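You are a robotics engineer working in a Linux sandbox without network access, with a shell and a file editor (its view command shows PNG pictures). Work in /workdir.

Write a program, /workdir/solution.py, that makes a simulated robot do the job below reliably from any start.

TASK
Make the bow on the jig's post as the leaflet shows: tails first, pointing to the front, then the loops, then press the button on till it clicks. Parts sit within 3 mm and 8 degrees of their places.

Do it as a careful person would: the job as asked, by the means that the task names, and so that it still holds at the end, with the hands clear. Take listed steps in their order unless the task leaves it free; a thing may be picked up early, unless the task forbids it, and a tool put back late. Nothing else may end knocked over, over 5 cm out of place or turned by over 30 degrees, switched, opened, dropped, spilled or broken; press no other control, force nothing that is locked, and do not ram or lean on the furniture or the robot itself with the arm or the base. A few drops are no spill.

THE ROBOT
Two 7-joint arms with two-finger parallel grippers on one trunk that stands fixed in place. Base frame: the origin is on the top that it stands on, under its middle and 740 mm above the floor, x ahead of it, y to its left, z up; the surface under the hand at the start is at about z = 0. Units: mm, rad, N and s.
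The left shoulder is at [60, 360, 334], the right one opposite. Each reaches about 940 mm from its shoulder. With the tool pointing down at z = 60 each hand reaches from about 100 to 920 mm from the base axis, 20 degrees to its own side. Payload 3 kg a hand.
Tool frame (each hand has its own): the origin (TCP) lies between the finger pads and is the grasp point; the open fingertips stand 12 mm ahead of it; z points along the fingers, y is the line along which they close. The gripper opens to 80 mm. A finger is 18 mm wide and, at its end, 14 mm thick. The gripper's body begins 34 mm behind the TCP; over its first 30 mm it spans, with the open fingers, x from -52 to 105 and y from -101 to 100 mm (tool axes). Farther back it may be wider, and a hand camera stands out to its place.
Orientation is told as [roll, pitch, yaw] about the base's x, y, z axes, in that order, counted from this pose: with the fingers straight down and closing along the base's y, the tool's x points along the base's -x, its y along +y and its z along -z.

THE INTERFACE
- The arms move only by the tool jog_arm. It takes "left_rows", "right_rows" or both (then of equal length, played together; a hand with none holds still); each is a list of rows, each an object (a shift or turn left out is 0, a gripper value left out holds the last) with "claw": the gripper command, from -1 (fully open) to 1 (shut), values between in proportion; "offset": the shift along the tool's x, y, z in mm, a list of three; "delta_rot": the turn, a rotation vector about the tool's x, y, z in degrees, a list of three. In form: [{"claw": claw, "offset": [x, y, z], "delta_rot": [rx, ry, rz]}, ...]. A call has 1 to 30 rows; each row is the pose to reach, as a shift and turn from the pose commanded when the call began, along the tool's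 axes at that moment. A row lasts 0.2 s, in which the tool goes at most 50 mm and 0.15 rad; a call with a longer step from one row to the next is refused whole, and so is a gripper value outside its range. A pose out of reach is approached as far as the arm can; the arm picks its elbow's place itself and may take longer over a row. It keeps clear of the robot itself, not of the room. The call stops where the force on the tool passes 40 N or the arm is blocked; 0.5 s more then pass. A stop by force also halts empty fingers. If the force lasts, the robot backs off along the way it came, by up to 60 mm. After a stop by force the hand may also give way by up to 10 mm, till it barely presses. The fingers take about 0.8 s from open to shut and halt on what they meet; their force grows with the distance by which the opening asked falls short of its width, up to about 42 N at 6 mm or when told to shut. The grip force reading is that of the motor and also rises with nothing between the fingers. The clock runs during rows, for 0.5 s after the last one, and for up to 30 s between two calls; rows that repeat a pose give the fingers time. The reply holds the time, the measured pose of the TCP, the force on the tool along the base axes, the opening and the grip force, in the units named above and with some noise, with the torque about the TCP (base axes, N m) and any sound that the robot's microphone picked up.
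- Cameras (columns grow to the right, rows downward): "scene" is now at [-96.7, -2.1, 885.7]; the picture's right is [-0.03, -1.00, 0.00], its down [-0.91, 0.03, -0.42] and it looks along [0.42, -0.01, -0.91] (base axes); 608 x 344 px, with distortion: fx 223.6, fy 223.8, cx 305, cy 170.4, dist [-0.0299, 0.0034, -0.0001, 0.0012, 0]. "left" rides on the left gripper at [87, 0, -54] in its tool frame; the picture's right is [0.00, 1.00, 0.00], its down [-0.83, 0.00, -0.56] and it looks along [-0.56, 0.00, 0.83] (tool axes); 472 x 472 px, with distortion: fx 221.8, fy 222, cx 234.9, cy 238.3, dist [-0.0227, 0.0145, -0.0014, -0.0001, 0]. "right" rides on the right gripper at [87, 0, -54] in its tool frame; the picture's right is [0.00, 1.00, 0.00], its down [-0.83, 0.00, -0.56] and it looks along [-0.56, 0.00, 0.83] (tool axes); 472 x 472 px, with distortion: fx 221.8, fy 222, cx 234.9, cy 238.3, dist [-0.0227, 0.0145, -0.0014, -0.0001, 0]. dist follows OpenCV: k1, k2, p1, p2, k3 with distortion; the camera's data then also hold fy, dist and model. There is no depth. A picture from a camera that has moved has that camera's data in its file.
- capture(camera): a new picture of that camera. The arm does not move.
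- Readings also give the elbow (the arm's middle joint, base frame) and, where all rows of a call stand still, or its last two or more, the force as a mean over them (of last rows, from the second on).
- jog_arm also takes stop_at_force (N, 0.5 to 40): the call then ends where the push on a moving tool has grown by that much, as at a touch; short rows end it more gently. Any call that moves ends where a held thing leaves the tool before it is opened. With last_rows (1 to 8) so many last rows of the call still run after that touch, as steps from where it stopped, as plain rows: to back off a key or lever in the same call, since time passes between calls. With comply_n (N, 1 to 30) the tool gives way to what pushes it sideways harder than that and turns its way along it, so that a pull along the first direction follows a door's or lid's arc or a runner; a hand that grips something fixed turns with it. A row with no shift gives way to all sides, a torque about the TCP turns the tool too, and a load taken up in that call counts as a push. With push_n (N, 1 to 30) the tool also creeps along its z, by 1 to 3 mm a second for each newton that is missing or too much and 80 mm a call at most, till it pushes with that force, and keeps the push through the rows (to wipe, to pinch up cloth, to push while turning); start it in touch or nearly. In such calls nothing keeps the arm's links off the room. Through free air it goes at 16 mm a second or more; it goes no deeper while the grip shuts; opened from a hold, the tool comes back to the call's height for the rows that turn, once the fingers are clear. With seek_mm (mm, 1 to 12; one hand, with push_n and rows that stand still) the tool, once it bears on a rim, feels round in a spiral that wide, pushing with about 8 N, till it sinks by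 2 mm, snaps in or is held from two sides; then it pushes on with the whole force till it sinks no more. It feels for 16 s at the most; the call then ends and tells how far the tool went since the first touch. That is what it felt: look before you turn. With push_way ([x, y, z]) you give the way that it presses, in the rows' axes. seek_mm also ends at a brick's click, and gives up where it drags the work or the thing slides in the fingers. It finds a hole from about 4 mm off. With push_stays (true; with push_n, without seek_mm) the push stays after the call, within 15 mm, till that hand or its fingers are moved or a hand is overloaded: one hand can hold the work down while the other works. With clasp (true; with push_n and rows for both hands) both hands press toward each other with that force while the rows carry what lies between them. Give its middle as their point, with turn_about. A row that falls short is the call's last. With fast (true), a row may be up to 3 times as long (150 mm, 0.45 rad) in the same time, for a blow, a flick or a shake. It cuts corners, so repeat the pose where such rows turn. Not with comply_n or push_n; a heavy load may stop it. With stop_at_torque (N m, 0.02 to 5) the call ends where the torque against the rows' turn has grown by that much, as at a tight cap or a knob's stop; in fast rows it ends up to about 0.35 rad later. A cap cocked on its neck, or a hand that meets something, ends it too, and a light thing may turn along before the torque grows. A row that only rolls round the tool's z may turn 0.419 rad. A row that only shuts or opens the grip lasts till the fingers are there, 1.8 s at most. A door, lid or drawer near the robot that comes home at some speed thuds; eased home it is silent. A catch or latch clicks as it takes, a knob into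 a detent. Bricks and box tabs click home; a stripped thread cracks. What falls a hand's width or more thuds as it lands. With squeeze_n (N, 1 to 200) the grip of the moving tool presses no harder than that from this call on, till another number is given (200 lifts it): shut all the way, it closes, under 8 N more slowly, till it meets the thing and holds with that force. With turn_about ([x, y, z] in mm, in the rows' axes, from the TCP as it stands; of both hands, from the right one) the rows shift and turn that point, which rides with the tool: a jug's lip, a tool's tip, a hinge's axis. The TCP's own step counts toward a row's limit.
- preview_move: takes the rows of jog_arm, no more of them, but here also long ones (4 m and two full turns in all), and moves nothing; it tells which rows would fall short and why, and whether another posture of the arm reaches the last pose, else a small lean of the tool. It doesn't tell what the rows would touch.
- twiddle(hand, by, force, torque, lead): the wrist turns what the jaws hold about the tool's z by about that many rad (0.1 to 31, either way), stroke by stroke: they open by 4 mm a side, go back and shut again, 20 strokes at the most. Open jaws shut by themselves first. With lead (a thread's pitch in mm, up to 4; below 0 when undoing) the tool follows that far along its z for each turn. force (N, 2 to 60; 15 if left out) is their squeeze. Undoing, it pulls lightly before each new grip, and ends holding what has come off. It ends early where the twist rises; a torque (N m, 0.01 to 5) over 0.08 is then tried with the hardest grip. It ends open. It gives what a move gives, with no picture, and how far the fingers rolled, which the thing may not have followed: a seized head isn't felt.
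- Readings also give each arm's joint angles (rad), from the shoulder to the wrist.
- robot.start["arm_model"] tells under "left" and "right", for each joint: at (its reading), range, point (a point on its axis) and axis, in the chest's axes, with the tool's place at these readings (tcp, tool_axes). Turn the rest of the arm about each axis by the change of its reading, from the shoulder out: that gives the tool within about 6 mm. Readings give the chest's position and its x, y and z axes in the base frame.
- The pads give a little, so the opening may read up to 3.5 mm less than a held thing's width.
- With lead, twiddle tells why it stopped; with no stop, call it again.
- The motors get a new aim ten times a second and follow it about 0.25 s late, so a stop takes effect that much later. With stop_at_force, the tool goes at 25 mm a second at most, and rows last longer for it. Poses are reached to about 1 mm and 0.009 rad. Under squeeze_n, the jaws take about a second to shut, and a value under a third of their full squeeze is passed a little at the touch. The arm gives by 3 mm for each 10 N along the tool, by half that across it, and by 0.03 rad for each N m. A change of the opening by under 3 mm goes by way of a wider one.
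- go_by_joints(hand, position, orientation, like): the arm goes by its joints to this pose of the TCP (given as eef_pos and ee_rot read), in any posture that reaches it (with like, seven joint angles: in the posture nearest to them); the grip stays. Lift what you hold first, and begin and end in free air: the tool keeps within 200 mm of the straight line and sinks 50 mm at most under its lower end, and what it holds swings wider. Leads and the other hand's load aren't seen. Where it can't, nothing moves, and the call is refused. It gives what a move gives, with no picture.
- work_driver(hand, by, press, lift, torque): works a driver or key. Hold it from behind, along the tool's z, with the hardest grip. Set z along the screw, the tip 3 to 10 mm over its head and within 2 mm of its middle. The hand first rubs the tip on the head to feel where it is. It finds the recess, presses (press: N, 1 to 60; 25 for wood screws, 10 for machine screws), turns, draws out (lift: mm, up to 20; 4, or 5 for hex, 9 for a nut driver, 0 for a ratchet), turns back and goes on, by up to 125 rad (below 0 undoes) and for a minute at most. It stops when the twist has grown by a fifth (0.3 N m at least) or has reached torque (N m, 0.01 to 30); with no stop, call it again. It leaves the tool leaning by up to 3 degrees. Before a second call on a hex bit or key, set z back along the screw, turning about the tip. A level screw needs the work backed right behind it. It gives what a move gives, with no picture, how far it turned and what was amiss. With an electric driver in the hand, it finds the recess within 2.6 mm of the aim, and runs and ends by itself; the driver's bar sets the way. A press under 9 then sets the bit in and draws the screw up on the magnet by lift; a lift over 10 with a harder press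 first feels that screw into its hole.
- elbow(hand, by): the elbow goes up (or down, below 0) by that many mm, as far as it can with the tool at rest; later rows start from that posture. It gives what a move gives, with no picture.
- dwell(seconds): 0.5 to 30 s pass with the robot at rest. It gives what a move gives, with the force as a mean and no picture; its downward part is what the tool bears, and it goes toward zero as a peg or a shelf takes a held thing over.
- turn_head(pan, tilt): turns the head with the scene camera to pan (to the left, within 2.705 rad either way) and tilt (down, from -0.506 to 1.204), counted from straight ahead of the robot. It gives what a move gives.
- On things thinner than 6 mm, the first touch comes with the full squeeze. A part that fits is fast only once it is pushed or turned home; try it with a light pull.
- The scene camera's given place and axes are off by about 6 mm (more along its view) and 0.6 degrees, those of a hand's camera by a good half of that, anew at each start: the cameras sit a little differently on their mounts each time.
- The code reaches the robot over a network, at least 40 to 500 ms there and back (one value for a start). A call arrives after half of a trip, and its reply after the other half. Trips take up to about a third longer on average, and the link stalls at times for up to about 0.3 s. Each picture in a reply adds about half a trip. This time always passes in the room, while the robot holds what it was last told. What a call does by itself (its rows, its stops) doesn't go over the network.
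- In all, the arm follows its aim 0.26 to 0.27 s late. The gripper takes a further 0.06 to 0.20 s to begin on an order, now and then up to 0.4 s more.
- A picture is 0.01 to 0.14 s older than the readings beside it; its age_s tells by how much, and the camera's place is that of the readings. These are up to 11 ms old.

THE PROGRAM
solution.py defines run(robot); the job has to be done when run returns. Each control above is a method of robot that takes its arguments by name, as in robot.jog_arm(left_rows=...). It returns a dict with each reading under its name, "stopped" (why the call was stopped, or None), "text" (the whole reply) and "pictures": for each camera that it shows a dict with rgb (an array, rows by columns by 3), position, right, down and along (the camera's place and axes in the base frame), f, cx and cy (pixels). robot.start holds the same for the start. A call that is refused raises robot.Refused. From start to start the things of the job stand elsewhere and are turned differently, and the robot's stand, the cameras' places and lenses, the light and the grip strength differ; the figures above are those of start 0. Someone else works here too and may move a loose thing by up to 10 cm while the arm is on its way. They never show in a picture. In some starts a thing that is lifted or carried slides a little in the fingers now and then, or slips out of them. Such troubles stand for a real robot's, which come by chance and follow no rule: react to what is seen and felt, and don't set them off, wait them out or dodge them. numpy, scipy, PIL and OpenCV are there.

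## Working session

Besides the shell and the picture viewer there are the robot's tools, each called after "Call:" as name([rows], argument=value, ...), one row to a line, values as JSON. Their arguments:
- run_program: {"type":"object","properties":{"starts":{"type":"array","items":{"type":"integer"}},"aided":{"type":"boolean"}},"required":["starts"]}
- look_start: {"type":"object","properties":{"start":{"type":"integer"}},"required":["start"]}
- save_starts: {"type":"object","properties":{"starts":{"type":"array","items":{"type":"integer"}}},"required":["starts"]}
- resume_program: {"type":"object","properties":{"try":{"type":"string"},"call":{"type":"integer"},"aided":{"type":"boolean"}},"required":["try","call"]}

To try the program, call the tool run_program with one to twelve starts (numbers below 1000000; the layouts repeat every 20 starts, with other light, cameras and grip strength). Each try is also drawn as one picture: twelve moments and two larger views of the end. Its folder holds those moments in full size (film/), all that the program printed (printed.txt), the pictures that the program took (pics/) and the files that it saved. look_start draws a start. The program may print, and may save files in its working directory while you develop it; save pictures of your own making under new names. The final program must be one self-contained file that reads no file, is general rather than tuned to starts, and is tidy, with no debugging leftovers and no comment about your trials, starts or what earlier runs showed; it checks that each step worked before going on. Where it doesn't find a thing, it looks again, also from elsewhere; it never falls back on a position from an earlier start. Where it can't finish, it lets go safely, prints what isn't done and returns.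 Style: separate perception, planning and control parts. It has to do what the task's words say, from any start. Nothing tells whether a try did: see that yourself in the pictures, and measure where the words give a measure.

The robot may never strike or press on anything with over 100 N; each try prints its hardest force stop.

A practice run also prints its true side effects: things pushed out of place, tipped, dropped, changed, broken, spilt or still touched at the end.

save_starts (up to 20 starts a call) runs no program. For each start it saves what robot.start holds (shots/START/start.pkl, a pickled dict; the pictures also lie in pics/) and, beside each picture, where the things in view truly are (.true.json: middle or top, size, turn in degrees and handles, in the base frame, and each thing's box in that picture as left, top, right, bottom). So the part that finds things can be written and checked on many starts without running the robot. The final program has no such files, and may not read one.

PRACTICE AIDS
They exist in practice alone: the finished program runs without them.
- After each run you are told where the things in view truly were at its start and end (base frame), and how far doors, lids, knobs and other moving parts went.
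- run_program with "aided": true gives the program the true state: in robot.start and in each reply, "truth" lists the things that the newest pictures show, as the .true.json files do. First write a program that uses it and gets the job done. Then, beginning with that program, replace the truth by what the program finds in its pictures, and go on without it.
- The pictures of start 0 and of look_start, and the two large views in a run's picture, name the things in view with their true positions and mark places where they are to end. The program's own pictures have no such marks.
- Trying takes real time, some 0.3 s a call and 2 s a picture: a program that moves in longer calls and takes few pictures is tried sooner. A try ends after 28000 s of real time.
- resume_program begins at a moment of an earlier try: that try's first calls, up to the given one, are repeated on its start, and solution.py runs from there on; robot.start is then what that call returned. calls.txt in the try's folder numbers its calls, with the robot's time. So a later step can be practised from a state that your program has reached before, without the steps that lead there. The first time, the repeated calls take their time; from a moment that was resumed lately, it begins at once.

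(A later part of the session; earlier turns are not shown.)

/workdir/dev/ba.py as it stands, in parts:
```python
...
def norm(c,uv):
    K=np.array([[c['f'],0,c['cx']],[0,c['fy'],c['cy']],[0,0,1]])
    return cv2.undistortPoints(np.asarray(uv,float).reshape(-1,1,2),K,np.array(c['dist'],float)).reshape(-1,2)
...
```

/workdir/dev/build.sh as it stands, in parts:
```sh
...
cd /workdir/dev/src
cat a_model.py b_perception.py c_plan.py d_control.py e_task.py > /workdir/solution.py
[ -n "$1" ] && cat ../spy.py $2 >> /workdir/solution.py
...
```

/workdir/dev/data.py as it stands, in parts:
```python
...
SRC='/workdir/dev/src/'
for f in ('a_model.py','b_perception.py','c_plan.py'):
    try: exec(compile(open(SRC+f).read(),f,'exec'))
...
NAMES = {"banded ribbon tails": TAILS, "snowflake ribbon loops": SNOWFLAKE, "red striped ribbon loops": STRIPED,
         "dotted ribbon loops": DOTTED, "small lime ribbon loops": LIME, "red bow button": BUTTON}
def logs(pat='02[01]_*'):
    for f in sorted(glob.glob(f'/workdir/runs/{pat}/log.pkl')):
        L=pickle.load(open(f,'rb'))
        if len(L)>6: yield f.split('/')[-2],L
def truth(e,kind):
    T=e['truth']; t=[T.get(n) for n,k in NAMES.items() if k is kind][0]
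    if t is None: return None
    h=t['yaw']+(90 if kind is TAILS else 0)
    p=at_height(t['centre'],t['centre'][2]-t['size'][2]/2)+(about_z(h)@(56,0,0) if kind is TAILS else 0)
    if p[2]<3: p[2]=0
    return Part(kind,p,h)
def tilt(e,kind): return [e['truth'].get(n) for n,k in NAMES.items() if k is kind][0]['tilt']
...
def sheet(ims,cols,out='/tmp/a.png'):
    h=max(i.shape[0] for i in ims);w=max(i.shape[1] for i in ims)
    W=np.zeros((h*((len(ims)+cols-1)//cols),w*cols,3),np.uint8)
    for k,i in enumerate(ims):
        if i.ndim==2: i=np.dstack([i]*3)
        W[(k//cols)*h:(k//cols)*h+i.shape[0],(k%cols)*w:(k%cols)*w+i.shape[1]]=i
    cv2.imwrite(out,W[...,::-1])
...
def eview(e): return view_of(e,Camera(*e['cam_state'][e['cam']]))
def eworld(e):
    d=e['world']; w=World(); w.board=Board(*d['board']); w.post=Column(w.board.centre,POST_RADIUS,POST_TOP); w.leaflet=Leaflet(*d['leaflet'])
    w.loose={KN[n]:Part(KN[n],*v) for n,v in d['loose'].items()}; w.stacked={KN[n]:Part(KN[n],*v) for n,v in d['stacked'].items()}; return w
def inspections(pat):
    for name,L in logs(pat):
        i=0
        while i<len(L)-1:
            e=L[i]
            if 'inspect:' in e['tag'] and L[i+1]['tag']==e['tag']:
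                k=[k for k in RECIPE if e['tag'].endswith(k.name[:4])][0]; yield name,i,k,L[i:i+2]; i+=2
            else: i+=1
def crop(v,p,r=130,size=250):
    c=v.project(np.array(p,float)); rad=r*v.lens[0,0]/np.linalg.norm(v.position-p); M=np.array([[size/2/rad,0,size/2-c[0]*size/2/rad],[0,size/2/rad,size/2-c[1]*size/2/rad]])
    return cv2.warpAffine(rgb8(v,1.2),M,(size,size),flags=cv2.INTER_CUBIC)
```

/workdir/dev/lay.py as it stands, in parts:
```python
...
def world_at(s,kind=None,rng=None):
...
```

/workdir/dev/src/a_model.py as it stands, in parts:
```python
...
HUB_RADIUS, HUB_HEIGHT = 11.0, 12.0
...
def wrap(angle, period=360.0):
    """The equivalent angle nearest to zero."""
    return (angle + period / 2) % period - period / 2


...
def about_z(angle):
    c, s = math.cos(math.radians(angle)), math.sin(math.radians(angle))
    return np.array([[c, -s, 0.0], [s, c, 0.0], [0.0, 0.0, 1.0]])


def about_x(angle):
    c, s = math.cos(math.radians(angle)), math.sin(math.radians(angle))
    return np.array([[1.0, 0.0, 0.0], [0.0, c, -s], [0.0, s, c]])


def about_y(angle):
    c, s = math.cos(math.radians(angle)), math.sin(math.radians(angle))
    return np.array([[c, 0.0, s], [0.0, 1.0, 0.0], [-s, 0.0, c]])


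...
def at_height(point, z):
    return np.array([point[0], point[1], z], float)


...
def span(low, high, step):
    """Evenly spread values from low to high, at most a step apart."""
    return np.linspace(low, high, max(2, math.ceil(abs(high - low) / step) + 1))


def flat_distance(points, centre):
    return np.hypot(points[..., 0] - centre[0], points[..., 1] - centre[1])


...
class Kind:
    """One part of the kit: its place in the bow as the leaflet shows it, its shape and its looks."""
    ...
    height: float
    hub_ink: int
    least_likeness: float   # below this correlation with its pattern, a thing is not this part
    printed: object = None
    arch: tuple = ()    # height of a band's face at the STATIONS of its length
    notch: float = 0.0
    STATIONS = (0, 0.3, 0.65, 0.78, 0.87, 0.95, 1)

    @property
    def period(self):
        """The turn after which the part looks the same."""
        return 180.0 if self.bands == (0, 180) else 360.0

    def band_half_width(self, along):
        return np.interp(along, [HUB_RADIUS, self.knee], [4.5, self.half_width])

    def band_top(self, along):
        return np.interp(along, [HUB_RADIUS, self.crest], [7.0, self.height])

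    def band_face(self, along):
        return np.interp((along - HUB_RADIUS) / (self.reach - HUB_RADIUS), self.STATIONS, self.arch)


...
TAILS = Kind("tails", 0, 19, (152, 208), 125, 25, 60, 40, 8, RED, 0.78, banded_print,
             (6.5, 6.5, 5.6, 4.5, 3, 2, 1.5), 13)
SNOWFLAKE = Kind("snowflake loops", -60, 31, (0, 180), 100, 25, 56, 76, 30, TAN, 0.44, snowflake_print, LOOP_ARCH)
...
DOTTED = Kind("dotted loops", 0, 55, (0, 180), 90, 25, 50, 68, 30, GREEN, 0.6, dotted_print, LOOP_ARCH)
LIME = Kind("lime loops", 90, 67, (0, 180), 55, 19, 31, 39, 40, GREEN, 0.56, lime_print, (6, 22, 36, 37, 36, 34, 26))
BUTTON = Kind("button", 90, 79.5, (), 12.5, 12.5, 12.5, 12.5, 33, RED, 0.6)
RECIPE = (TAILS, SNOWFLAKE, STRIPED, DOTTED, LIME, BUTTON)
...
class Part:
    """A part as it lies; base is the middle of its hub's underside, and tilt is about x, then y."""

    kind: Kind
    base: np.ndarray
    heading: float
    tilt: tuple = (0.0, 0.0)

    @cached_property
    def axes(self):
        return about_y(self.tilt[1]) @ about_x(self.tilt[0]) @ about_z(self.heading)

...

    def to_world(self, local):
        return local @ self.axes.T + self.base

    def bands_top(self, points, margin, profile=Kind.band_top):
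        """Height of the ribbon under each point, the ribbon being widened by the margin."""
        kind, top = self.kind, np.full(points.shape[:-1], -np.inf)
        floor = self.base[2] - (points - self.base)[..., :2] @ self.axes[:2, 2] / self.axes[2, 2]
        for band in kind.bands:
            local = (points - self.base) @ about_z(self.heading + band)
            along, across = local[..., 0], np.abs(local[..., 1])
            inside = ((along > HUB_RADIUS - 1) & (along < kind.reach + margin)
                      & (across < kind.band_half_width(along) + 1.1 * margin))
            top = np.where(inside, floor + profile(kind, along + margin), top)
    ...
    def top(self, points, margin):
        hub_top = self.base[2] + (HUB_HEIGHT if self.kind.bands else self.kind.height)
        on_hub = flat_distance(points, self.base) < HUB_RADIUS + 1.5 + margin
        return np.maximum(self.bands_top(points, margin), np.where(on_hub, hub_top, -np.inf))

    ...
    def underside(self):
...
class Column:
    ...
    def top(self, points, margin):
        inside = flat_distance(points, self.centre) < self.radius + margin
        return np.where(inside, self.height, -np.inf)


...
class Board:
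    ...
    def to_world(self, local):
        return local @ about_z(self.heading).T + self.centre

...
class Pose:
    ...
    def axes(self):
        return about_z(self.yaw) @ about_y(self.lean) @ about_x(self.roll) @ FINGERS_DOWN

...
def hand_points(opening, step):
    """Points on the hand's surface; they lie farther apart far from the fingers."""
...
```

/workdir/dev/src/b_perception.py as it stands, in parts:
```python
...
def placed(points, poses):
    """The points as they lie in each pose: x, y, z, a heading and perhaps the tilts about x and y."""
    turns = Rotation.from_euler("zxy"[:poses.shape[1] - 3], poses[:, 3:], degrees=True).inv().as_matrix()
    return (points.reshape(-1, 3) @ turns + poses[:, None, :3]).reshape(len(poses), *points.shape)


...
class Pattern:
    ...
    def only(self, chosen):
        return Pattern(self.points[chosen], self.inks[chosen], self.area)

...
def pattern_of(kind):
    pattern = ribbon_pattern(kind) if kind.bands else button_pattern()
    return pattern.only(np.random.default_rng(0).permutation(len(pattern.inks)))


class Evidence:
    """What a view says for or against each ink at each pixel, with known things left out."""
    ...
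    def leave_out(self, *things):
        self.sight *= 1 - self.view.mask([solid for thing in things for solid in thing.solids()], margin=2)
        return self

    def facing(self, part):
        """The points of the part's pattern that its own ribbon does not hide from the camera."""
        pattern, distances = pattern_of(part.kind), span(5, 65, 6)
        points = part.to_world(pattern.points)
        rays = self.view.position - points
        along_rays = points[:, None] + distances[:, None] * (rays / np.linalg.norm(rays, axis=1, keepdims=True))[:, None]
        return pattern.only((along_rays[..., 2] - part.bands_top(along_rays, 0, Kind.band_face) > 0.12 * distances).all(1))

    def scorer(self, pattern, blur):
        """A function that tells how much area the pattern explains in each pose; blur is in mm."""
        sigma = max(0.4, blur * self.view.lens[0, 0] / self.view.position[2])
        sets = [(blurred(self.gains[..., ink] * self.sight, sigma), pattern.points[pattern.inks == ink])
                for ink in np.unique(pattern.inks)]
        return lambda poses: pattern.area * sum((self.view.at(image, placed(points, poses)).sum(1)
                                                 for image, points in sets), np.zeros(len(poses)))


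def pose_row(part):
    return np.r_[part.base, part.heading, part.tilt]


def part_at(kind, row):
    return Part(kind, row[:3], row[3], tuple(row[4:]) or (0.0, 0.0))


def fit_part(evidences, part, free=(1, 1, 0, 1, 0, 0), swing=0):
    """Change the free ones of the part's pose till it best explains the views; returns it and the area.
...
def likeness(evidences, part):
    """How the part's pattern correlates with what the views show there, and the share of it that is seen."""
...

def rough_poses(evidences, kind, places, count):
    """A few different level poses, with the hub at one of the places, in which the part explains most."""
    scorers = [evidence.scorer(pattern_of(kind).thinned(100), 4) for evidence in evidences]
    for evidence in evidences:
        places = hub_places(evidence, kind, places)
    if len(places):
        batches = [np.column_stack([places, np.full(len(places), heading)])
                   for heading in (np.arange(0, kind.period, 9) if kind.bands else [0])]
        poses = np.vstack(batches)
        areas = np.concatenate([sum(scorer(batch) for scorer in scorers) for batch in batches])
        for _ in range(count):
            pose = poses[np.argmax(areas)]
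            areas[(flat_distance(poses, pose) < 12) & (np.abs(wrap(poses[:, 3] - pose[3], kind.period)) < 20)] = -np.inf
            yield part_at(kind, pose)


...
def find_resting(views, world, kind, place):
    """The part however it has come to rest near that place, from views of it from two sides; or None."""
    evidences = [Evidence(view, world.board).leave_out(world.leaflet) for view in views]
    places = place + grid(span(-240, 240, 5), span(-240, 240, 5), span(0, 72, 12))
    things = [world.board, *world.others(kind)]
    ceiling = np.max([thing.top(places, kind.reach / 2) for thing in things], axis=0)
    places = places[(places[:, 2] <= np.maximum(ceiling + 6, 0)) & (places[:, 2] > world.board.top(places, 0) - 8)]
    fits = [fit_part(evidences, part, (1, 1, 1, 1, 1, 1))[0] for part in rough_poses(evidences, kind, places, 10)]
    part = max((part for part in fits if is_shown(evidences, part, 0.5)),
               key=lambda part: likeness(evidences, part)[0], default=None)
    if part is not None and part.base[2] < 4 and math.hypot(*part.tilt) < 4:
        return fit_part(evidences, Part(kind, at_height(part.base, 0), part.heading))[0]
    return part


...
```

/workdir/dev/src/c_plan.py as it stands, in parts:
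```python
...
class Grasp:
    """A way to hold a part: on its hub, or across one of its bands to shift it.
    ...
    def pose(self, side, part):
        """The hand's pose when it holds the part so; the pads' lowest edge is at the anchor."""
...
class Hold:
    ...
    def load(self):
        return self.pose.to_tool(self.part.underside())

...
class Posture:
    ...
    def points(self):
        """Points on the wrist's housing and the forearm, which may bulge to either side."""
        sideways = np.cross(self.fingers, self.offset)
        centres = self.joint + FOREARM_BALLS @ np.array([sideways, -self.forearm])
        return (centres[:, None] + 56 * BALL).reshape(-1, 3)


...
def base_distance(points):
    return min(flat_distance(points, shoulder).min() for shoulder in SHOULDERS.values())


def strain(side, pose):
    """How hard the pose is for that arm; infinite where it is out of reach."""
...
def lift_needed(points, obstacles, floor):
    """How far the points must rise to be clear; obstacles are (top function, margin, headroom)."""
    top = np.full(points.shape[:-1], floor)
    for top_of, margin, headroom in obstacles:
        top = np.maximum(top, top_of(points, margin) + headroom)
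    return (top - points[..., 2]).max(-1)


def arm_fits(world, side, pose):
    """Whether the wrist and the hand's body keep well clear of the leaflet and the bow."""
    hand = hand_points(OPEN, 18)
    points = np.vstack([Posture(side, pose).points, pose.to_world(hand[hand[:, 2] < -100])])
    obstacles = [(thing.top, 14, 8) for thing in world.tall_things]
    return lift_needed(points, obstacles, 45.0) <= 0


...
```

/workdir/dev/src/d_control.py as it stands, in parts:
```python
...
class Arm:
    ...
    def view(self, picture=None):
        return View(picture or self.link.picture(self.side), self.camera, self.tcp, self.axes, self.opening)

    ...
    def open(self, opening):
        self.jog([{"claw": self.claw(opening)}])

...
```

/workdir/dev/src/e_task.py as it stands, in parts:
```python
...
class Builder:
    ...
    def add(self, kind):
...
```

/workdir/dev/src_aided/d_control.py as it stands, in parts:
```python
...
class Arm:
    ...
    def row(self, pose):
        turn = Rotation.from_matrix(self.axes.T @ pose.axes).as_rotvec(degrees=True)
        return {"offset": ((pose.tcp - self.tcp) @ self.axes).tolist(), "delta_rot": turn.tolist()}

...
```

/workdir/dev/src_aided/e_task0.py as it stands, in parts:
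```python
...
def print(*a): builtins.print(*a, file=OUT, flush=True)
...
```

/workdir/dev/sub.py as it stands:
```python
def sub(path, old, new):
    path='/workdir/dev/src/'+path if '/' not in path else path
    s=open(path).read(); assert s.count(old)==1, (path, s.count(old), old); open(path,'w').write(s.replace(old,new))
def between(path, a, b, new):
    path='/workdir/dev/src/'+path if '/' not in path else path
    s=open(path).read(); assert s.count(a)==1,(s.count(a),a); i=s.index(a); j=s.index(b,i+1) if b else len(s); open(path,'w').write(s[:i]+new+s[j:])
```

```bash
cd /workdir; grep -E 'STOP|feel_down|go\(' runs/029_start59/trace.txt | cut -c1-260; python3 - <<'E'
exec(open('/workdir/dev/data.py').read())
L=pickle.load(open('/workdir/runs/029_start59/log.pkl','rb'))
ims=[cv2.resize(np.asarray(e['pic']['rgb'])[60:420,56:416],(400,400)) for e in L if e['tag']!='start']
sheet(ims[:9],3)
E
```

```text
 = feel_down(right Pose[ 462. -163.   23.  173.   25.    0.] 2 2) -> 4.1 
 = feel_down(right Pose[ 457. -162.   22.  172.   15.    0.] 2 2) -> 4.5 
 STOP 22 stopped in row 7 (right hand): the force on the tool passed its limit at 40 N (the readings are from after the stop); the commanded pose is now the me
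 = feel_down(right Pose[ 447. -148.   23.  173.   25.    0.] 2 2) -> 4.1 
 STOP 34 stopped in row 6 (right hand): the force on the tool passed its limit at 40 N (the readings are from after the stop); the commanded pose is now the me
 true turns [0, 0, 0, 56, -8] calls 37 STOP STOP
```

View /tmp/a.png

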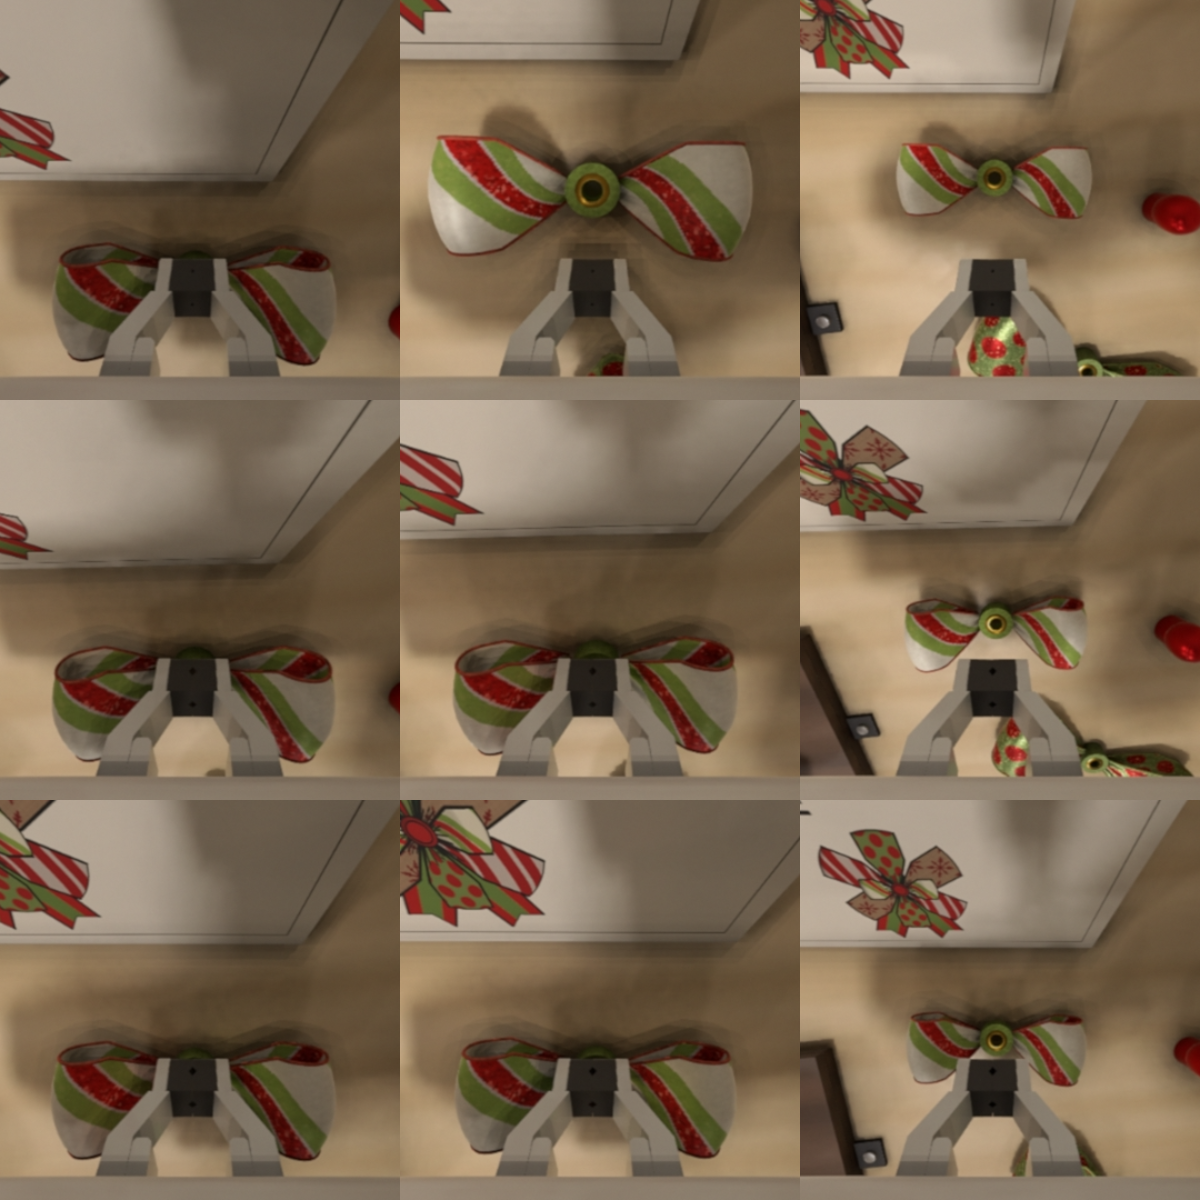

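```bash
cd /workdir; cp -r dev/src dev/src_v28; cat > /tmp/t.py <<'E'
exec(open('/workdir/dev/lay.py').read())
L=pickle.load(open('/workdir/runs/028_start59/log.pkl','rb')); w=eworld(L[-1])
for x in (454.4,458.5,465,470,475):
  part=Part(LIME,np.array([x,-162.2,0]),83.0); w.loose[LIME]=part
  for lean in (15,22,30,40):
    for behind in (21,23,26,30):
        g=Grasp(90,lean,(0,-behind,3),0,0); pose=g.pose('left',part); pts=pose.to_world(hand_points(0.0,6))
        print(x,lean,behind,'leaf7 %.0f leaf3 %.0f bands %.1f hub %.1f'%(lift_needed(pts,[(w.leaflet.top,7,4)],-50.),lift_needed(pts,[(w.leaflet.top,3,1)],-50.),lift_needed(pts,[(part.bands_top,.5,.5)],-50.),lift_needed(pts,[(part.top,0,.5)],-50.)),arm_fits(w,'left',pose),arm_fits(w,'right',g.pose('right',part)),'%.0f'%strain('left',pose)) if x in(458.5,470) else 0
print((part.base-w.leaflet.foot)@about_z(w.leaflet.heading))
E
timeout 100 python3 /tmp/t.py
```

```text
458.5 15 21 leaf7 45 leaf3 35 bands -0.3 hub -0.8 True True 2
458.5 15 23 leaf7 49 leaf3 39 bands -0.3 hub -0.8 True True 2
458.5 15 26 leaf7 54 leaf3 44 bands -4.5 hub -4.6 True True 2
458.5 15 30 leaf7 61 leaf3 51 bands -4.5 hub -4.6 True True 2
458.5 22 21 leaf7 16 leaf3 6 bands 0.6 hub -0.0 True True 3
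458.5 22 23 leaf7 20 leaf3 10 bands 0.6 hub -0.0 True True 3
458.5 22 26 leaf7 25 leaf3 15 bands -1.8 hub -1.8 True True 3
458.5 22 30 leaf7 32 leaf3 22 bands -1.8 hub -1.8 True True 3
458.5 30 21 leaf7 -17 leaf3 -27 bands 2.2 hub 2.2 True True 11
458.5 30 23 leaf7 -14 leaf3 -24 bands 2.2 hub 2.2 True True 11
458.5 30 26 leaf7 -0 leaf3 -19 bands 2.2 hub 2.2 True True 11
458.5 30 30 leaf7 6 leaf3 -3 bands 2.2 hub 2.2 True True 11
458.5 40 21 leaf7 -53 leaf3 -53 bands 8.0 hub 8.0 True True 20
458.5 40 23 leaf7 -53 leaf3 -53 bands 8.0 hub 8.0 True True 20
458.5 40 26 leaf7 -6 leaf3 -53 bands 8.0 hub 8.0 True True 20
458.5 40 30 leaf7 1 leaf3 -9 bands 8.0 hub 8.0 True True 20
470 15 21 leaf7 65 leaf3 55 bands -0.3 hub -0.8 True True 2
470 15 23 leaf7 68 leaf3 59 bands -0.3 hub -0.8 True True 2
470 15 26 leaf7 74 leaf3 64 bands -4.5 hub -4.6 True True 2
470 15 30 leaf7 81 leaf3 71 bands -4.5 hub -4.6 True True 2
470 22 21 leaf7 36 leaf3 26 bands 0.6 hub -0.0 True True 3
470 22 23 leaf7 40 leaf3 30 bands 0.6 hub -0.0 True True 2
470 22 26 leaf7 45 leaf3 35 bands -1.8 hub -1.8 True True 2
470 22 30 leaf7 52 leaf3 42 bands -1.8 hub -1.8 True True 2
470 30 21 leaf7 11 leaf3 1 bands 2.2 hub 2.2 True True 11
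470 30 23 leaf7 14 leaf3 4 bands 2.2 hub 2.2 True True 11
470 30 26 leaf7 19 leaf3 9 bands 2.2 hub 2.2 True True 11
470 30 30 leaf7 26 leaf3 16 bands 2.2 hub 2.2 True True 10
470 40 21 leaf7 6 leaf3 -4 bands 8.0 hub 8.0 True True 20
470 40 23 leaf7 9 leaf3 -1 bands 8.0 hub 8.0 True True 20
470 40 26 leaf7 14 leaf3 4 bands 8.0 hub 8.0 True True 20
470 40 30 leaf7 21 leaf3 11 bands 8.0 hub 8.0 True True 20
[ -27.63 -173.35    0.  ]
```

```bash
cd /workdir; cat > dev/moved.py <<'E'
exec(open('/workdir/dev/data.py').read())
def gap(part, thing):
    pts=part.underside()
    for m in range(0,200,3):
        if np.isfinite(thing.top(pts,m)).any(): return m
    return 200
n=0
for name,L in logs(sys.argv[1]):
    if 'world' not in L[-1]: continue
    n+=1; w=eworld(L[-1]); last={}; touched=set()
    for e in L:
        if e['tag']=='start': continue
        for k in RECIPE:
            if f'add:{k.name[:4]} take' in e['tag']: touched.add(k)
            p=truth(e,k)
            if p is None or k in touched: continue
            if k in last and np.linalg.norm(p.base-last[k].base)>15:
                q=last[k]; o=[x for kk,x in last.items() if kk is not k and kk not in touched]
                print(name,k.name[:4],np.round(q.base[:2]),np.round((p.base-q.base)[:2]),'%.0f'%np.linalg.norm(p.base-q.base),'turn %.0f'%wrap(p.heading-q.heading,k.period),'gaps leaf',gap(q,w.leaflet),gap(p,w.leaflet),'board',gap(q,w.board),gap(p,w.board),'parts',min([gap(q,x) for x in o]+[200]),min([gap(p,x) for x in o]+[200]),'base %.0f %.0f'%(base_distance(q.base),base_distance(p.base)))
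            last[k]=p
print(n,'runs')
E
timeout 300 python3 dev/moved.py '02[2-8]_*'
```

```text
027_start49 tail [500. 312.] [ 48. -24.] 54 turn -1 gaps leaf 72 39 board 54 54 parts 72 120 base 443 493
028_start59 tail [586. 369.] [47. 45.] 66 turn -6 gaps leaf 147 195 board 111 165 parts 126 135 base 526 576
028_start63 snow [200. 334.] [82.  0.] 82 turn 0 gaps leaf 200 147 board 84 60 parts 200 200 base 142 224
6 runs
```

```bash
cd /workdir; python3 - <<'E'
s=open('dev/moved.py').read()
s=s.replace("    if 'world' not in L[-1]: continue\n    n+=1; w=eworld(L[-1]);","    exec(open('/workdir/dev/lay.py').read().split('\\n',1)[1]) if n==0 else 0\n    n+=1; w=world_at(int(name.split('start')[1])%20);")
s=s.replace("if f'add:{k.name[:4]} take' in e['tag']: touched.add(k)","if f'add:{k.name[:4]} take' in e['tag'] or (k.name in e['tag'] and not e['tag'].startswith(('hover','lost'))): touched.add(k)")
open('dev/moved.py','w').write(s)
E
timeout 500 python3 dev/moved.py '02[0-3]_*'
```

```text
020_start20 snow [196. 267.] [50. 23.] 55 turn 0 gaps leaf 200 200 board 45 39 parts 200 200 base 165 199
021_start30 snow [212. 430.] [ 77. -57.] 96 turn -2 gaps leaf 200 200 board 78 15 parts 200 200 base 167 229
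021_start31 tail [488. 683.] [ 49. -26.] 55 turn 6 gaps leaf 69 24 board 90 84 parts 105 162 base 536 562
022_start23 dott [ 280. -248.] [-16. -94.] 95 turn 1 gaps leaf 168 186 board 21 117 parts 27 33 base 247 205
022_start35 tail [430. 229.] [ 43. -31.] 53 turn -2 gaps leaf 48 21 board 147 138 parts 84 99 base 393 444
022_start36 tail [504.  -3.] [ 50. -85.] 99 turn 0 gaps leaf 105 21 board 123 84 parts 138 195 base 570 564
023_start40 dott [ 303. -236.] [  3. -70.] 70 turn 0 gaps leaf 200 200 board 30 81 parts 30 39 base 273 252
023_start45 butt [ 537. -265.] [-4. 53.] 53 turn -5 gaps leaf 132 78 board 200 168 parts 200 200 base 486 496
023_start48 tail [503. 245.] [75. -4.] 75 turn 0 gaps leaf 75 51 board 84 87 parts 78 144 base 458 531
023_start49 tail [500. 312.] [62. -7.] 62 turn 0 gaps leaf 75 45 board 54 72 parts 72 129 base 443 505
023_start49 tail [562. 305.] [22. -2.] 22 turn 0 gaps leaf 45 33 board 72 69 parts 129 147 base 505 527
023_start51 lime [438.  99.] [-37.   0.] 37 turn -7 gaps leaf 45 84 board 36 18 parts 33 39 base 459 429
023_start52 tail [488. 288.] [70. 60.] 92 turn 2 gaps leaf 42 36 board 30 93 parts 126 165 base 434 498
023_start53 tail [492. 616.] [-48. -41.] 63 turn 1 gaps leaf 72 117 board 87 45 parts 96 63 base 502 440
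34 runs
```

```bash
cd /workdir; cat > /tmp/t.py <<'E'
exec(open('/workdir/dev/data.py').read())
ims=[]; seen=set()
for name,i,k,es in inspections('027_*'):
    t=[es[0]['truth'].get(n) for n,kk in NAMES.items() if kk is k][0]
    if t is None or t['tilt']<5 or (name,k.name,t['tilt']//5) in seen: continue
    seen.add((name,k.name,t['tilt']//5)); w=eworld(es[0])
    print(len(ims)//2,name,i,k.name[:4],t['centre'],t['yaw'],t['tilt'],'rel board',np.round((np.array(t['centre'])-w.board.centre)))
    ims+=[crop(eview(e),t['centre'],120,270) for e in es]
sheet(ims,4)
print(t)
E
timeout 100 python3 /tmp/t.py
```

```text
0 027_start44 30 stri [214.0, -6.0, 26.0] -111.0 14 rel board [-146. -126.   26.]
1 027_start44 50 lime [427.0, -17.0, 40.0] -131.0 48 rel board [  67. -137.   40.]
2 027_start44 65 lime [444.0, -53.0, 19.0] -151.0 90 rel board [  84. -173.   19.]
3 027_start45 35 dott [364.0, -20.0, 36.0] -150.0 40 rel board [   4. -140.   36.]
4 027_start49 20 snow [321.0, 161.0, 28.0] 177.0 42 rel board [-39. 141.  28.]
5 027_start58 11 tail [370.0, 466.0, 18.0] -94.0 9 rel board [ 10. 146.  18.]
6 027_start58 39 dott [325.0, 136.0, 23.0] -70.0 8 rel board [ -35. -184.   23.]
7 027_start58 49 lime [431.0, 150.0, 21.0] -99.0 6 rel board [  71. -170.   21.]
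{'name': 'small lime ribbon loops', 'centre': [431.0, 150.0, 21.0], 'size': [111.0, 38.0, 40.0], 'yaw': -99.0, 'tilt': 6, 'foot_top_z': [-5.0, 47.0]}
```

View /tmp/a.png

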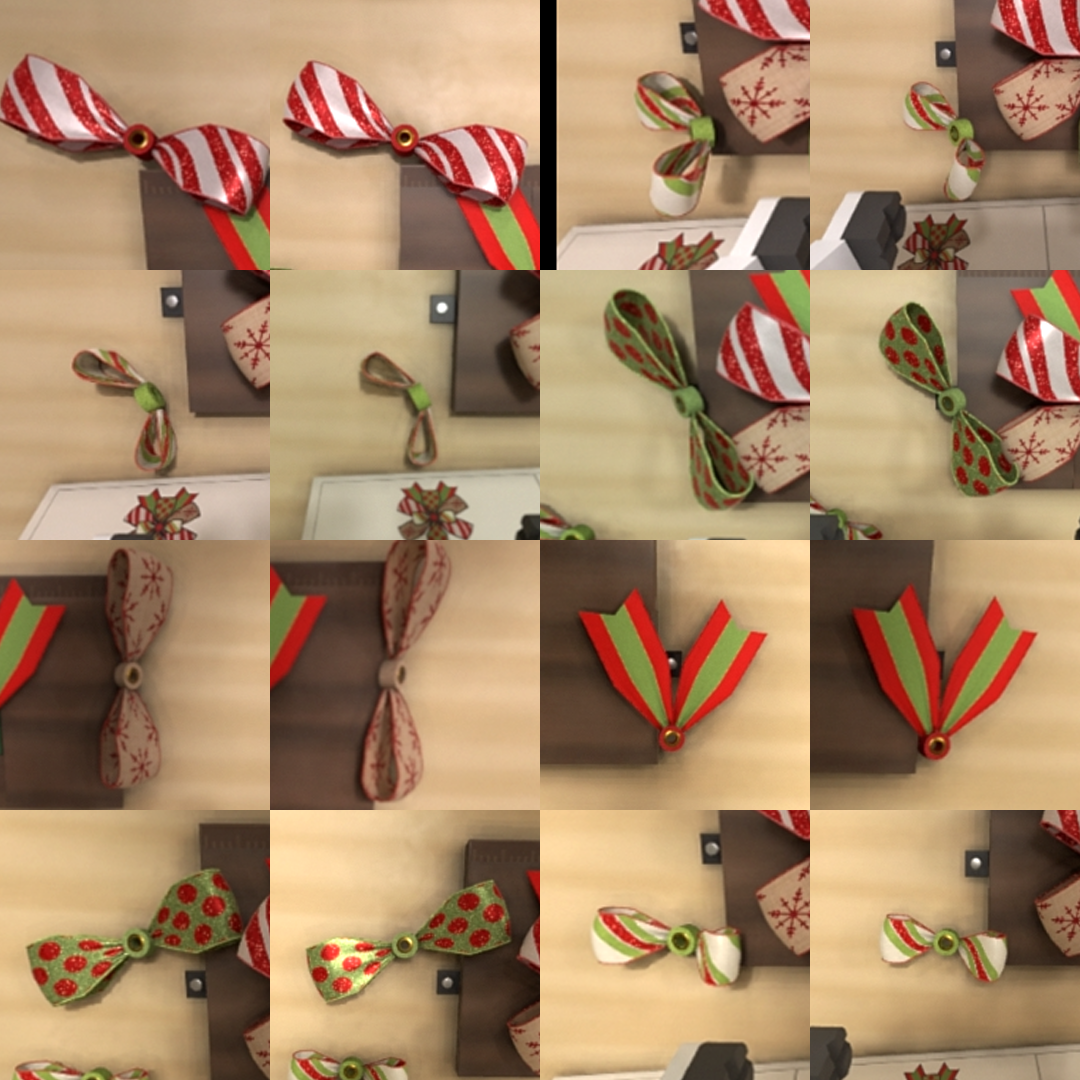

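```bash
cd /workdir; for f in runs/0{0,1,2}*/trace.txt; do case $f in *027_*|*029_*) continue;; esac; grep -E -A7 'left the tool' $f | grep -E 'recover\(|LOST|find_resting' | cut -c1-150 | sed "s|^|${f:5:12} |"; done; ls runs | wc -l; grep -l 'left the tool' runs/*/trace.txt | wc -l; ls runs/*/trace.txt | wc -l; grep -E 'find_resting\(butt' runs/027_*/trace.txt | cut -c1-200
```

```text
021_start31/    LOST
021_start34/    LOST
021_start37/    LOST
023_start46/    > recover(right tail) call 31
025_start59/    > recover(left snow) call 68
028_start59/    > recover(right dott) call 103
72
6
36
runs/027_start45/trace.txt:         = find_resting(butt [497.3 -94.5   0. ]) -> butt[ 532.3 -236.7    0. ] h0 ERR[0.3 0.3 0.  0. ] tilt0 grep: runs/00*/trace.txt: No such file or directory
grep: runs/01*/trace.txt: No such file or directory
```

```bash
cd /workdir; cat > dev/drag.py <<'E'
exec(open('/workdir/dev/data.py').read())
import collections
H=collections.Counter(); F=collections.Counter()
for name,L in logs(sys.argv[1]):
    last={}
    for i,e in enumerate(L):
        if e['tag']=='start': continue
        ch=[]
        for k in RECIPE[:5]:
            p=truth(e,k)
            if p is None or abs(p.base[2]-k.seat)>2.5 or 'green bow back' in e['seen'] and flat_distance(p.base,e['seen']['green bow back']['centre'])>6: continue
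            h=wrap(p.heading-k.heading,k.period)
            if k in last:
                if abs(h-last[k])>=2: ch.append(f'{k.name[:3]} {last[k]:.0f}>{h:.0f}')
            else: F[int(h)]+=1
            last[k]=h
        if ch: print(name,i,e['tag'][-30:],ch)
    for h in last.values(): H[int(h)]+=1
print('first',sorted(F.items()));print('final',sorted(H.items()))
E
timeout 300 python3 dev/drag.py '02[2-8]_*'
```

```text
023_start50 24 add:dott seat on_post:dott ['str 1>-1']
023_start53 17 d:snow align:snow on_post:snow ['tai 0>2', 'sno -3>0']
023_start53 22 add:stri seat on_post:stri ['tai 2>-1', 'sno 0>-4']
023_start53 24 d:stri align:stri on_post:stri ['str -3>0']
023_start53 34 d:lime align:lime on_post:lime ['lim -3>0']
027_start45 57 d:lime align:lime on_post:lime ['tai 1>8', 'sno 1>10', 'str 1>10', 'dot 0>10', 'lim -19>0']
027_start58 29 i find_again:stri inspect:stri ['sno 0>3']
028_start59 19 add:stri seat on_post:stri ['sno 0>-3']
first [(-19, 1), (-3, 3), (-2, 1), (-1, 7), (0, 72), (1, 20), (2, 1)]
final [(-4, 1), (-3, 1), (-2, 1), (-1, 14), (0, 64), (1, 19), (2, 1), (8, 1), (10, 3)]
```

```bash
cd /workdir; for r in 023_start53 028_start59 023_start50; do grep -E '> seat\(|feel_down.* (6|10) [23]\)' runs/$r/trace.txt | cut -c1-130; echo; done; cat dev/plantest.py; grep -h '> seat(' runs/02[2-8]*/trace.txt | sed -E 's/.*Plan\((left|right) ([^ ]*) w[0-9]* post (....)\[ *[0-9.-]* *[0-9.-]* *([0-9.]*) *\] h([0-9-]*).*/\3 \2 \4 h\5/' | grep -v butt | awk '{print $1,$2,int($3),$4}' | sed -E 's/h(-?[0-9]+)/h\1/' | sort | uniq -c | sort -k2,2 -k1,1nr | awk '{printf "%s x%s %s z%s %s; ", $2,$1,$3,$4,$5}'
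```

```text
   > seat(left Plan(left 0/35 w22 post tail[359.8 320.   19. ] h0 c5)) call 36
       = feel_down(left Pose[363. 320.  36.  -1.  35.   0.] 6 3) -> 1.2 
   > seat(left Plan(left 0/30 w22 post snow[359.8 320.   37.7] h-60 c19)) call 60
       = feel_down(left Pose[361. 319.  55. -56.  30.  -0.] 6 3) -> 1.1 
   > seat(right Plan(right 0/18 w22 post stri[359.8 320.   43. ] h240 c13)) call 102
       = feel_down(right Pose[360. 321.  58. 240.  18.   1.] 6 3) -> 0.3 
   > seat(right Plan(right 0/25 w22 post dott[359.8 320.   55. ] h180 c13)) call 150
       = feel_down(right Pose[359. 320.  71. 181.  25.   0.] 6 3) -> -0.1 
   > seat(right Plan(right 0/-12 w22 post lime[359.8 320.   67.3] h90 c24)) call 173
       = feel_down(right Pose[360. 314.  82.  90. -12.   0.] 6 3) -> 23.5 
       = feel_down(right Pose[360. 314.  82.  90. -12.   0.] 10 2) -> 22.2 
       = feel_down(right Pose[360. 317.  82.  90. -12.   0.] 10 2) -> 0.7 
   > seat(right Plan(right 0/-15 w24 post butt[359.8 320.   79.5] h90 c14)) call 214

   > seat(left Plan(left 0/35 w22 post tail[359.9 120.1  19. ] h0 c7)) call 33
       = feel_down(left Pose[362. 120.  36.   0.  35.  -0.] 6 3) -> 0.4 
   > seat(left Plan(left 0/30 w22 post snow[359.9 120.1  37.7] h-60 c20)) call 57
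       = feel_down(left Pose[360. 120.  55. -60.  30.  -0.] 6 3) -> 0.1 
   > seat(right Plan(right 0/25 w22 post stri[359.9 120.1  43. ] h60 c4)) call 82
       = feel_down(right Pose[359. 119.  58.  60.  25.  -0.] 6 3) -> -0.3 
   > seat(right Plan(right 0/25 w22 post dott[359.9 120.1  55. ] h0 c5)) call 129
       = feel_down(right Pose[360. 120.  72.   0.  25.   0.] 6 3) -> -0.0 

   > seat(left Plan(left 0/40 w22 post tail[359.5 120.1  19. ] h1 c3)) call 28
       = feel_down(left Pose[363. 120.  37.   4.  40.   0.] 6 3) -> 0.0 
   > seat(left Plan(left 190/30 w22 post snow[359.5 120.1  37.7] h121 c20)) call 70
       = feel_down(left Pose[360. 120.  54. -49.  31.   0.] 6 3) -> -1.1 
   > seat(right Plan(right 0/25 w22 post stri[359.5 120.1  43. ] h61 c4)) call 93
       = feel_down(right Pose[359. 119.  60.  61.  25.   0.] 6 3) -> 1.2 
   > seat(right Plan(right 0/25 w22 post dott[359.5 120.1  55. ] h1 c7)) call 114
       = feel_down(right Pose[359. 120.  72.  -4.  25.   0.] 6 3) -> 0.5 
   > seat(right Plan(right 0/25 w22 post lime[359.5 120.1  67.3] h91 c2)) call 137
       = feel_down(right Pose[359. 119.  84.  90.  25.  -0.] 6 3) -> -0.3 
   > seat(right Plan(right 0/15 w24 post butt[359.5 120.1  79.5] h91 c2)) call 159

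import json,time,sys
NAMES = {"banded ribbon tails": TAILS, "snowflake ribbon loops": SNOWFLAKE, "red striped ribbon loops": STRIPED,
         "dotted ribbon loops": DOTTED, "small lime ribbon loops": LIME, "red bow button": BUTTON}
print(len(hand_points(36,6)),len(hand_points(80,18)),len(hand_points(80,30)))
for s in map(int,sys.argv[1:]):
    T={}
    for c in ['scene','left','right']:
        for t in json.load(open(f'/workdir/shots/{s}/pics/000_{c}.true.json'))['things']: T[t['name']]=t
    w=World();p = at_height(T['green bow back']['centre'], 0)
    w.post = Column(p, POST_RADIUS, POST_TOP); w.board = Board(p, 0)
    t = T['bow leaflet']; w.leaflet = Leaflet(at_height(t['centre'], 0) - about_z(t['yaw'] + 90) @ (96, 0, 0), t['yaw'] + 90)
    for n,k in NAMES.items():
        if n in T:
            t=T[n];h=t['yaw']+(90 if k is TAILS else 0)
            w.loose[k]=Part(k,at_height(t['centre'],0)+(about_z(h)@(56,0,0) if k is TAILS else 0),h)
    o=[]
    for k in RECIPE:
        if k in w.loose:
            t0=time.time();pl=next(Planner(w,k).plans(w.loose[k]),None);t1=time.time()
            if pl is None: o.append(k.name[:4]+' NONE')
            else:
                g=pl.grasp;P=next(errands(w,pl))
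                o.append(f"{k.name[:3]} {pl.side[0]} {g.twist}/{g.lean}{'' if g.on_hub else 'B' if g.width else 'PUSH'} {'d%.0f'%(pl.goal.base[2]-k.seat) if pl.onto_post else 'SHIFT'+str(np.round(pl.goal.base-pl.part.base)[:2])+str(pl.goal.heading-pl.part.heading)} c{pl.cost:.0f} z{max(q.tcp[2] for q in P):.0f} t{t1-t0:.1f}+{time.time()-t1:.1f}")
            del w.loose[k]
        w.stacked[k]=w.seated(k)
    print(s,' | '.join(o))
dott x5 0/25 z55 h0; dott x4 0/25 z55 h180; dott x2 -10/25 z55 h0; dott x1 -10/25 z55 h180; dott x1 -10/30 z55 h-0; dott x1 -10/30 z55 h0; dott x1 -10/30 z55 h1; dott x1 -20/25 z55 h181; dott x1 0/25 z55 h1; dott x1 0/25 z55 h179; dott x1 0/30 z55 h0; dott x1 10/25 z55 h1; dott x1 180/25 z55 h180; lime x5 0/25 z67 h90; lime x2 0/-12 z67 h90; lime x2 0/25 z67 h91; lime x1 -10/25 z67 h91; lime x1 0/10 z67 h90; lime x1 0/30 z67 h90; lime x1 10/25 z67 h91; lime x1 180/25 z67 h270; lime x1 180/25 z67 h90; lime x1 180/30 z67 h270; lime x1 180/30 z67 h90; snow x8 0/30 z37 h-60; snow x3 -10/30 z37 h-60; snow x2 -10/30 z37 h-59; snow x2 -20/30 z37 h-60; snow x2 180/30 z37 h120; snow x1 -20/30 z37 h-59; snow x1 0/30 z37 h-61; snow x1 180/18 z42 h-60; snow x1 190/30 z37 h121; snow x1 200/30 z37 h120; stri x7 0/25 z43 h60; stri x4 0/18 z43 h240; stri x3 0/25 z43 h61; stri x2 -10/30 z43 h60; stri x1 -10/30 z43 h61; stri x1 -20/30 z43 h60; stri x1 0/30 z43 h60; stri x1 180/18 z43 h59; stri x1 180/25 z43 h240; stri x1 200/30 z43 h240; tail x4 0/40 z19 h0; tail x3 0/35 z19 h0; tail x3 10/40 z19 h0; tail x2 -10/35 z19 h0; tail x2 0/40 z19 h1; tail x2 10/45 z19 h0; tail x1 -10/35 z19 h-0; tail x1 -10/35 z19 h-1; tail x1 -10/40 z19 h1; tail x1 0/40 z19 h-0; tail x1 10/35 z19 h1; tail x1 20/40 z19 h-0; tail x1 20/40 z19 h1; 
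```

```bash
cd /workdir; cat > /tmp/e.py <<'E'
exec(open('/workdir/dev/sub.py').read())
A,B,C,D,E='a_model.py','b_perception.py','c_plan.py','d_control.py','e_task.py'
# ---- model
sub(A,'''    @property
    def period(self):
        """The turn after which the part looks the same."""
        return 180.0 if self.bands == (0, 180) else 360.0
''','''    @property
    def is_loops(self):
        return self.bands == (0, 180)

    @property
    def period(self):
        """The turn after which the part looks the same."""
        return 180.0 if self.is_loops else 360.0
''')
sub(A,'and tilt is about x, then y."""','and tilt is its pitch and roll."""')
sub(A,'return about_y(self.tilt[1]) @ about_x(self.tilt[0]) @ about_z(self.heading)','return about_z(self.heading) @ about_y(self.tilt[0]) @ about_x(self.tilt[1])')
sub(A,'''    def to_world(self, local):
        return local @ self.axes.T + self.base

    def bands_top''','''    def to_world(self, local):
        return local @ self.axes.T + self.base

    def levelled(self):
        return Part(self.kind, at_height(self.base, 0), self.heading)

    def rolled_back(self, limit):
        """The part turned about its hub's middle till it is rolled by no more than the limit."""
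        part, middle = replace(self, tilt=(self.tilt[0], np.clip(self.tilt[1], -limit, limit))), (0, 0, HUB_HEIGHT / 2)
        return replace(part, base=self.base + (self.axes - part.axes) @ middle)

    def bands_top''')
# ---- perception
sub(B,'''    """The points as they lie in each pose: x, y, z, a heading and perhaps the tilts about x and y."""
    turns = Rotation.from_euler("zxy"[''','''    """The points as they lie in each pose: x, y, z, a heading and perhaps a pitch and a roll."""
    turns = Rotation.from_euler("ZYX"[''')
between(B,'''        pattern, distances = pattern_of(part.kind), span(5, 65, 6)''','''    def scorer(''','''        pattern, distances, plain = pattern_of(part.kind), span(5, 65, 6), Part(part.kind, np.zeros(3), 0.0)
        rays = (self.view.position - part.base) @ part.axes - pattern.points
        steps = pattern.points[:, None] + distances[:, None] * (rays / np.linalg.norm(rays, axis=1, keepdims=True))[:, None]
        return pattern.only((steps[..., 2] - plain.bands_top(steps, 0, Kind.band_face) > 0.12 * distances).all(1))

''')
sub(B,'''def rough_poses(evidences, kind, places, count):
    """A few different level poses, with the hub at one of the places, in which the part explains most."""''','''def rough_poses(evidences, kind, places, count, roll=0.0):
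    """A few different poses, with the hub at one of the places, in which the part explains most."""''')
sub(B,'''        batches = [np.column_stack([places, np.full(len(places), heading)])
                   for heading in (np.arange(0, kind.period, 9) if kind.bands else [0])]''','''        batches = [np.hstack([places, np.tile((heading, 0, roll), (len(places), 1))])
                   for heading in (np.arange(0, kind.period, 9) if kind.bands else [0])]''')
sub(B,'''    return Part(kind, row[:3], row[3], tuple(row[4:]) or (0.0, 0.0))''','''    return Part(kind, row[:3], row[3], tuple(row[4:]))''')
sub(B,'''    fits = [fit_part(evidences, part, (1, 1, 1, 1, 1, 1))[0] for part in rough_poses(evidences, kind, places, 10)]
''','''    guesses = [*rough_poses(evidences, kind, places, 8),
               *(part for roll in (-45, 45) if kind.is_loops for part in rough_poses(evidences, kind, places, 4, roll))]
    fits = [fit_part(evidences, part, (1, 1, 1, 1, 1, 1))[0] for part in guesses]
''')
sub(B,'fit_part(evidences, Part(kind, at_height(part.base, 0), part.heading))[0]','fit_part(evidences, part.levelled())[0]')
E
python3 /tmp/e.py; cat > dev/rest.py <<'E'
exec(open('/workdir/dev/lay.py').read())
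seen=set(); ims=[]
for name,i,k,es in inspections(sys.argv[1]):
    t=[es[0]['truth'].get(n) for n,kk in NAMES.items() if kk is k][0]
    if t is None or t['tilt']<int(sys.argv[2]): continue
    vs=[eview(e) for e in es]; place=at_height((vs[0].position+vs[1].position)/2,0)
    if flat_distance(place,t['centre'])>200: continue
    w=eworld(es[0]); t0=time.time(); p=find_resting(vs,w,k,place)
    if p is None: print(name,i,k.name[:4],'tilt',t['tilt'],'NONE'); continue
    mid=p.to_world(np.array([-56. if k is TAILS else 0,0,{TAILS:6,LIME:20,BUTTON:16.5}.get(k,15)])); ev=[Evidence(v,w.board).leave_out(w.leaflet) for v in vs]
    print(name,i,k.name[:4],'tilt',t['tilt'],'got',np.round(p.tilt),'z%.0f'%p.base[2],'err',np.round(mid-t['centre']),'like %.2f %.2f'%likeness(ev,p),'t%.0f'%(time.time()-t0),flush=True)
    pickle.dump((w.board.centre,p.base,p.heading,p.tilt),open(f'/tmp/rest_{name}_{i}.pkl','wb'))
E
timeout 560 python3 dev/rest.py '027_*' 3
```

```text
027_start44 12 tail tilt 3 got [ 2. -3.] z-1 err [-1.  0. -1.] like 0.96 1.00 t5
027_start44 30 stri tilt 14 got [ -7. -11.] z11 err [ 1.  0. -0.] like 0.83 1.00 t16
027_start44 32 stri tilt 14 got [ -6. -13.] z12 err [0. 1. 1.] like 0.81 1.00 t23
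027_start44 50 lime tilt 48 NONE
027_start44 60 lime tilt 48 got [-40.  31.] z26 err [-0.  1. -1.] like 0.74 1.00 t19
027_start44 62 lime tilt 48 NONE
027_start44 65 lime tilt 90 NONE
027_start44 67 lime tilt 90 NONE
027_start45 35 dott tilt 40 NONE
027_start45 37 dott tilt 40 NONE
027_start45 39 dott tilt 40 got [-7. 41.] z22 err [ 0. -0. -2.] like 0.76 1.00 t15
027_start49 20 snow tilt 42 got [ -1. -44.] z16 err [ 0.  2. -1.] like 0.46 1.00 t23
027_start58 11 tail tilt 9 got [-1. -9.] z13 err [-0. -0. -0.] like 0.96 1.00 t7
027_start58 39 dott tilt 8 got [-8. -3.] z10 err [-1. -2.  1.] like 0.79 1.00 t12
027_start58 49 lime tilt 6 got [-7.  6.] z-1 err [-0. -2. -2.] like 0.69 1.00 t12
027_start58 51 lime tilt 6 got [-6.  3.] z-1 err [ 1. -1. -3.] like 0.79 1.00 t10
```

```bash
cd /workdir; cat > /tmp/t.py <<'E'
exec(open('/workdir/dev/lay.py').read())
ims=[]
for name,good,idx,k in (('027_start45',39,(35,37,39),DOTTED),('027_start44',60,(50,60,62),LIME),('027_start49',20,(20,),SNOWFLAKE)):
    L=pickle.load(open(f'/workdir/runs/{name}/log.pkl','rb')); _,b,h,tl=pickle.load(open(f'/tmp/rest_{name}_{good}.pkl','rb')); p=Part(k,b,h,tl)
    for i in idx:
        vs=[eview(e) for e in L[i:i+2]]; w=eworld(L[i]); ev=[Evidence(v,w.board).leave_out(w.leaflet) for v in vs]
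        q,a=fit_part(ev,p,(1,1,1,1,1,1))
        print(name,i,'cams',[np.round(v.position-p.base) for v in vs],'like',[np.round(likeness([e],p),2) for e in ev],np.round(likeness(ev,p),2),'refit',np.round(pose_row(q)-pose_row(p)),np.round(likeness(ev,q),2),'%.0f'%a)
        ims+=[crop(v,p.base,120,200) for v in vs]
sheet(ims,6)
E
timeout 200 python3 /tmp/t.py
```

```text
027_start45 35 cams [array([-22., 144., 281.]), array([-23.,  12., 284.])] like [array([0.27, 0.96]), array([0.76, 1.  ])] [0.55 1.  ] refit [  1.  -1. -13.  -0.   2.   2.] [0.38 1.  ] 4432
027_start45 37 cams [array([-141.,  198.,  279.]), array([-143.,   58.,  279.])] like [array([0.08, 0.4 ]), array([0.33, 1.  ])] [0.26 1.  ] refit [  3.  -2. -10.   3.  -2.   4.] [0.27 1.  ] 2313
027_start45 39 cams [array([-149.,  -59.,  282.]), array([-152., -196.,  283.])] like [array([0.73, 1.  ]), array([0.81, 0.53])] [0.76 1.  ] refit [ 0.  0. -0.  0.  0.  0.] [0.76 1.  ] 4666
027_start44 50 cams [array([-89., 189., 277.]), array([-88.,  48., 277.])] like [array([0.15, 0.57]), array([0.47, 0.73])] [0.33 0.73] refit [2. 1. 1. 1. 1. 2.] [0.61 0.71] 588
027_start44 60 cams [array([  32., -112.,  277.]), array([  30., -252.,  275.])] like [array([0.7, 1. ]), array([0.8, 0.7])] [0.74 1.  ] refit [ 2.  0.  1. -1. -4. -1.] [0.75 1.  ] 1178
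027_start44 62 cams [array([-20.,  65., 278.]), array([-17., -74., 274.])] like [array([0.35, 0.67]), array([0.62, 1.  ])] [0.51 1.  ] refit [ 2.  1.  1. -0.  0.  3.] [0.58 1.  ] 937
027_start49 20 cams [array([ -4.,   1., 290.]), array([  -7., -141.,  290.])] like [array([0.48, 1.  ]), array([0.44, 0.98])] [0.46 1.  ] refit [ 0. -0.  0.  0.  0. -0.] [0.45 1.  ] 5659
```

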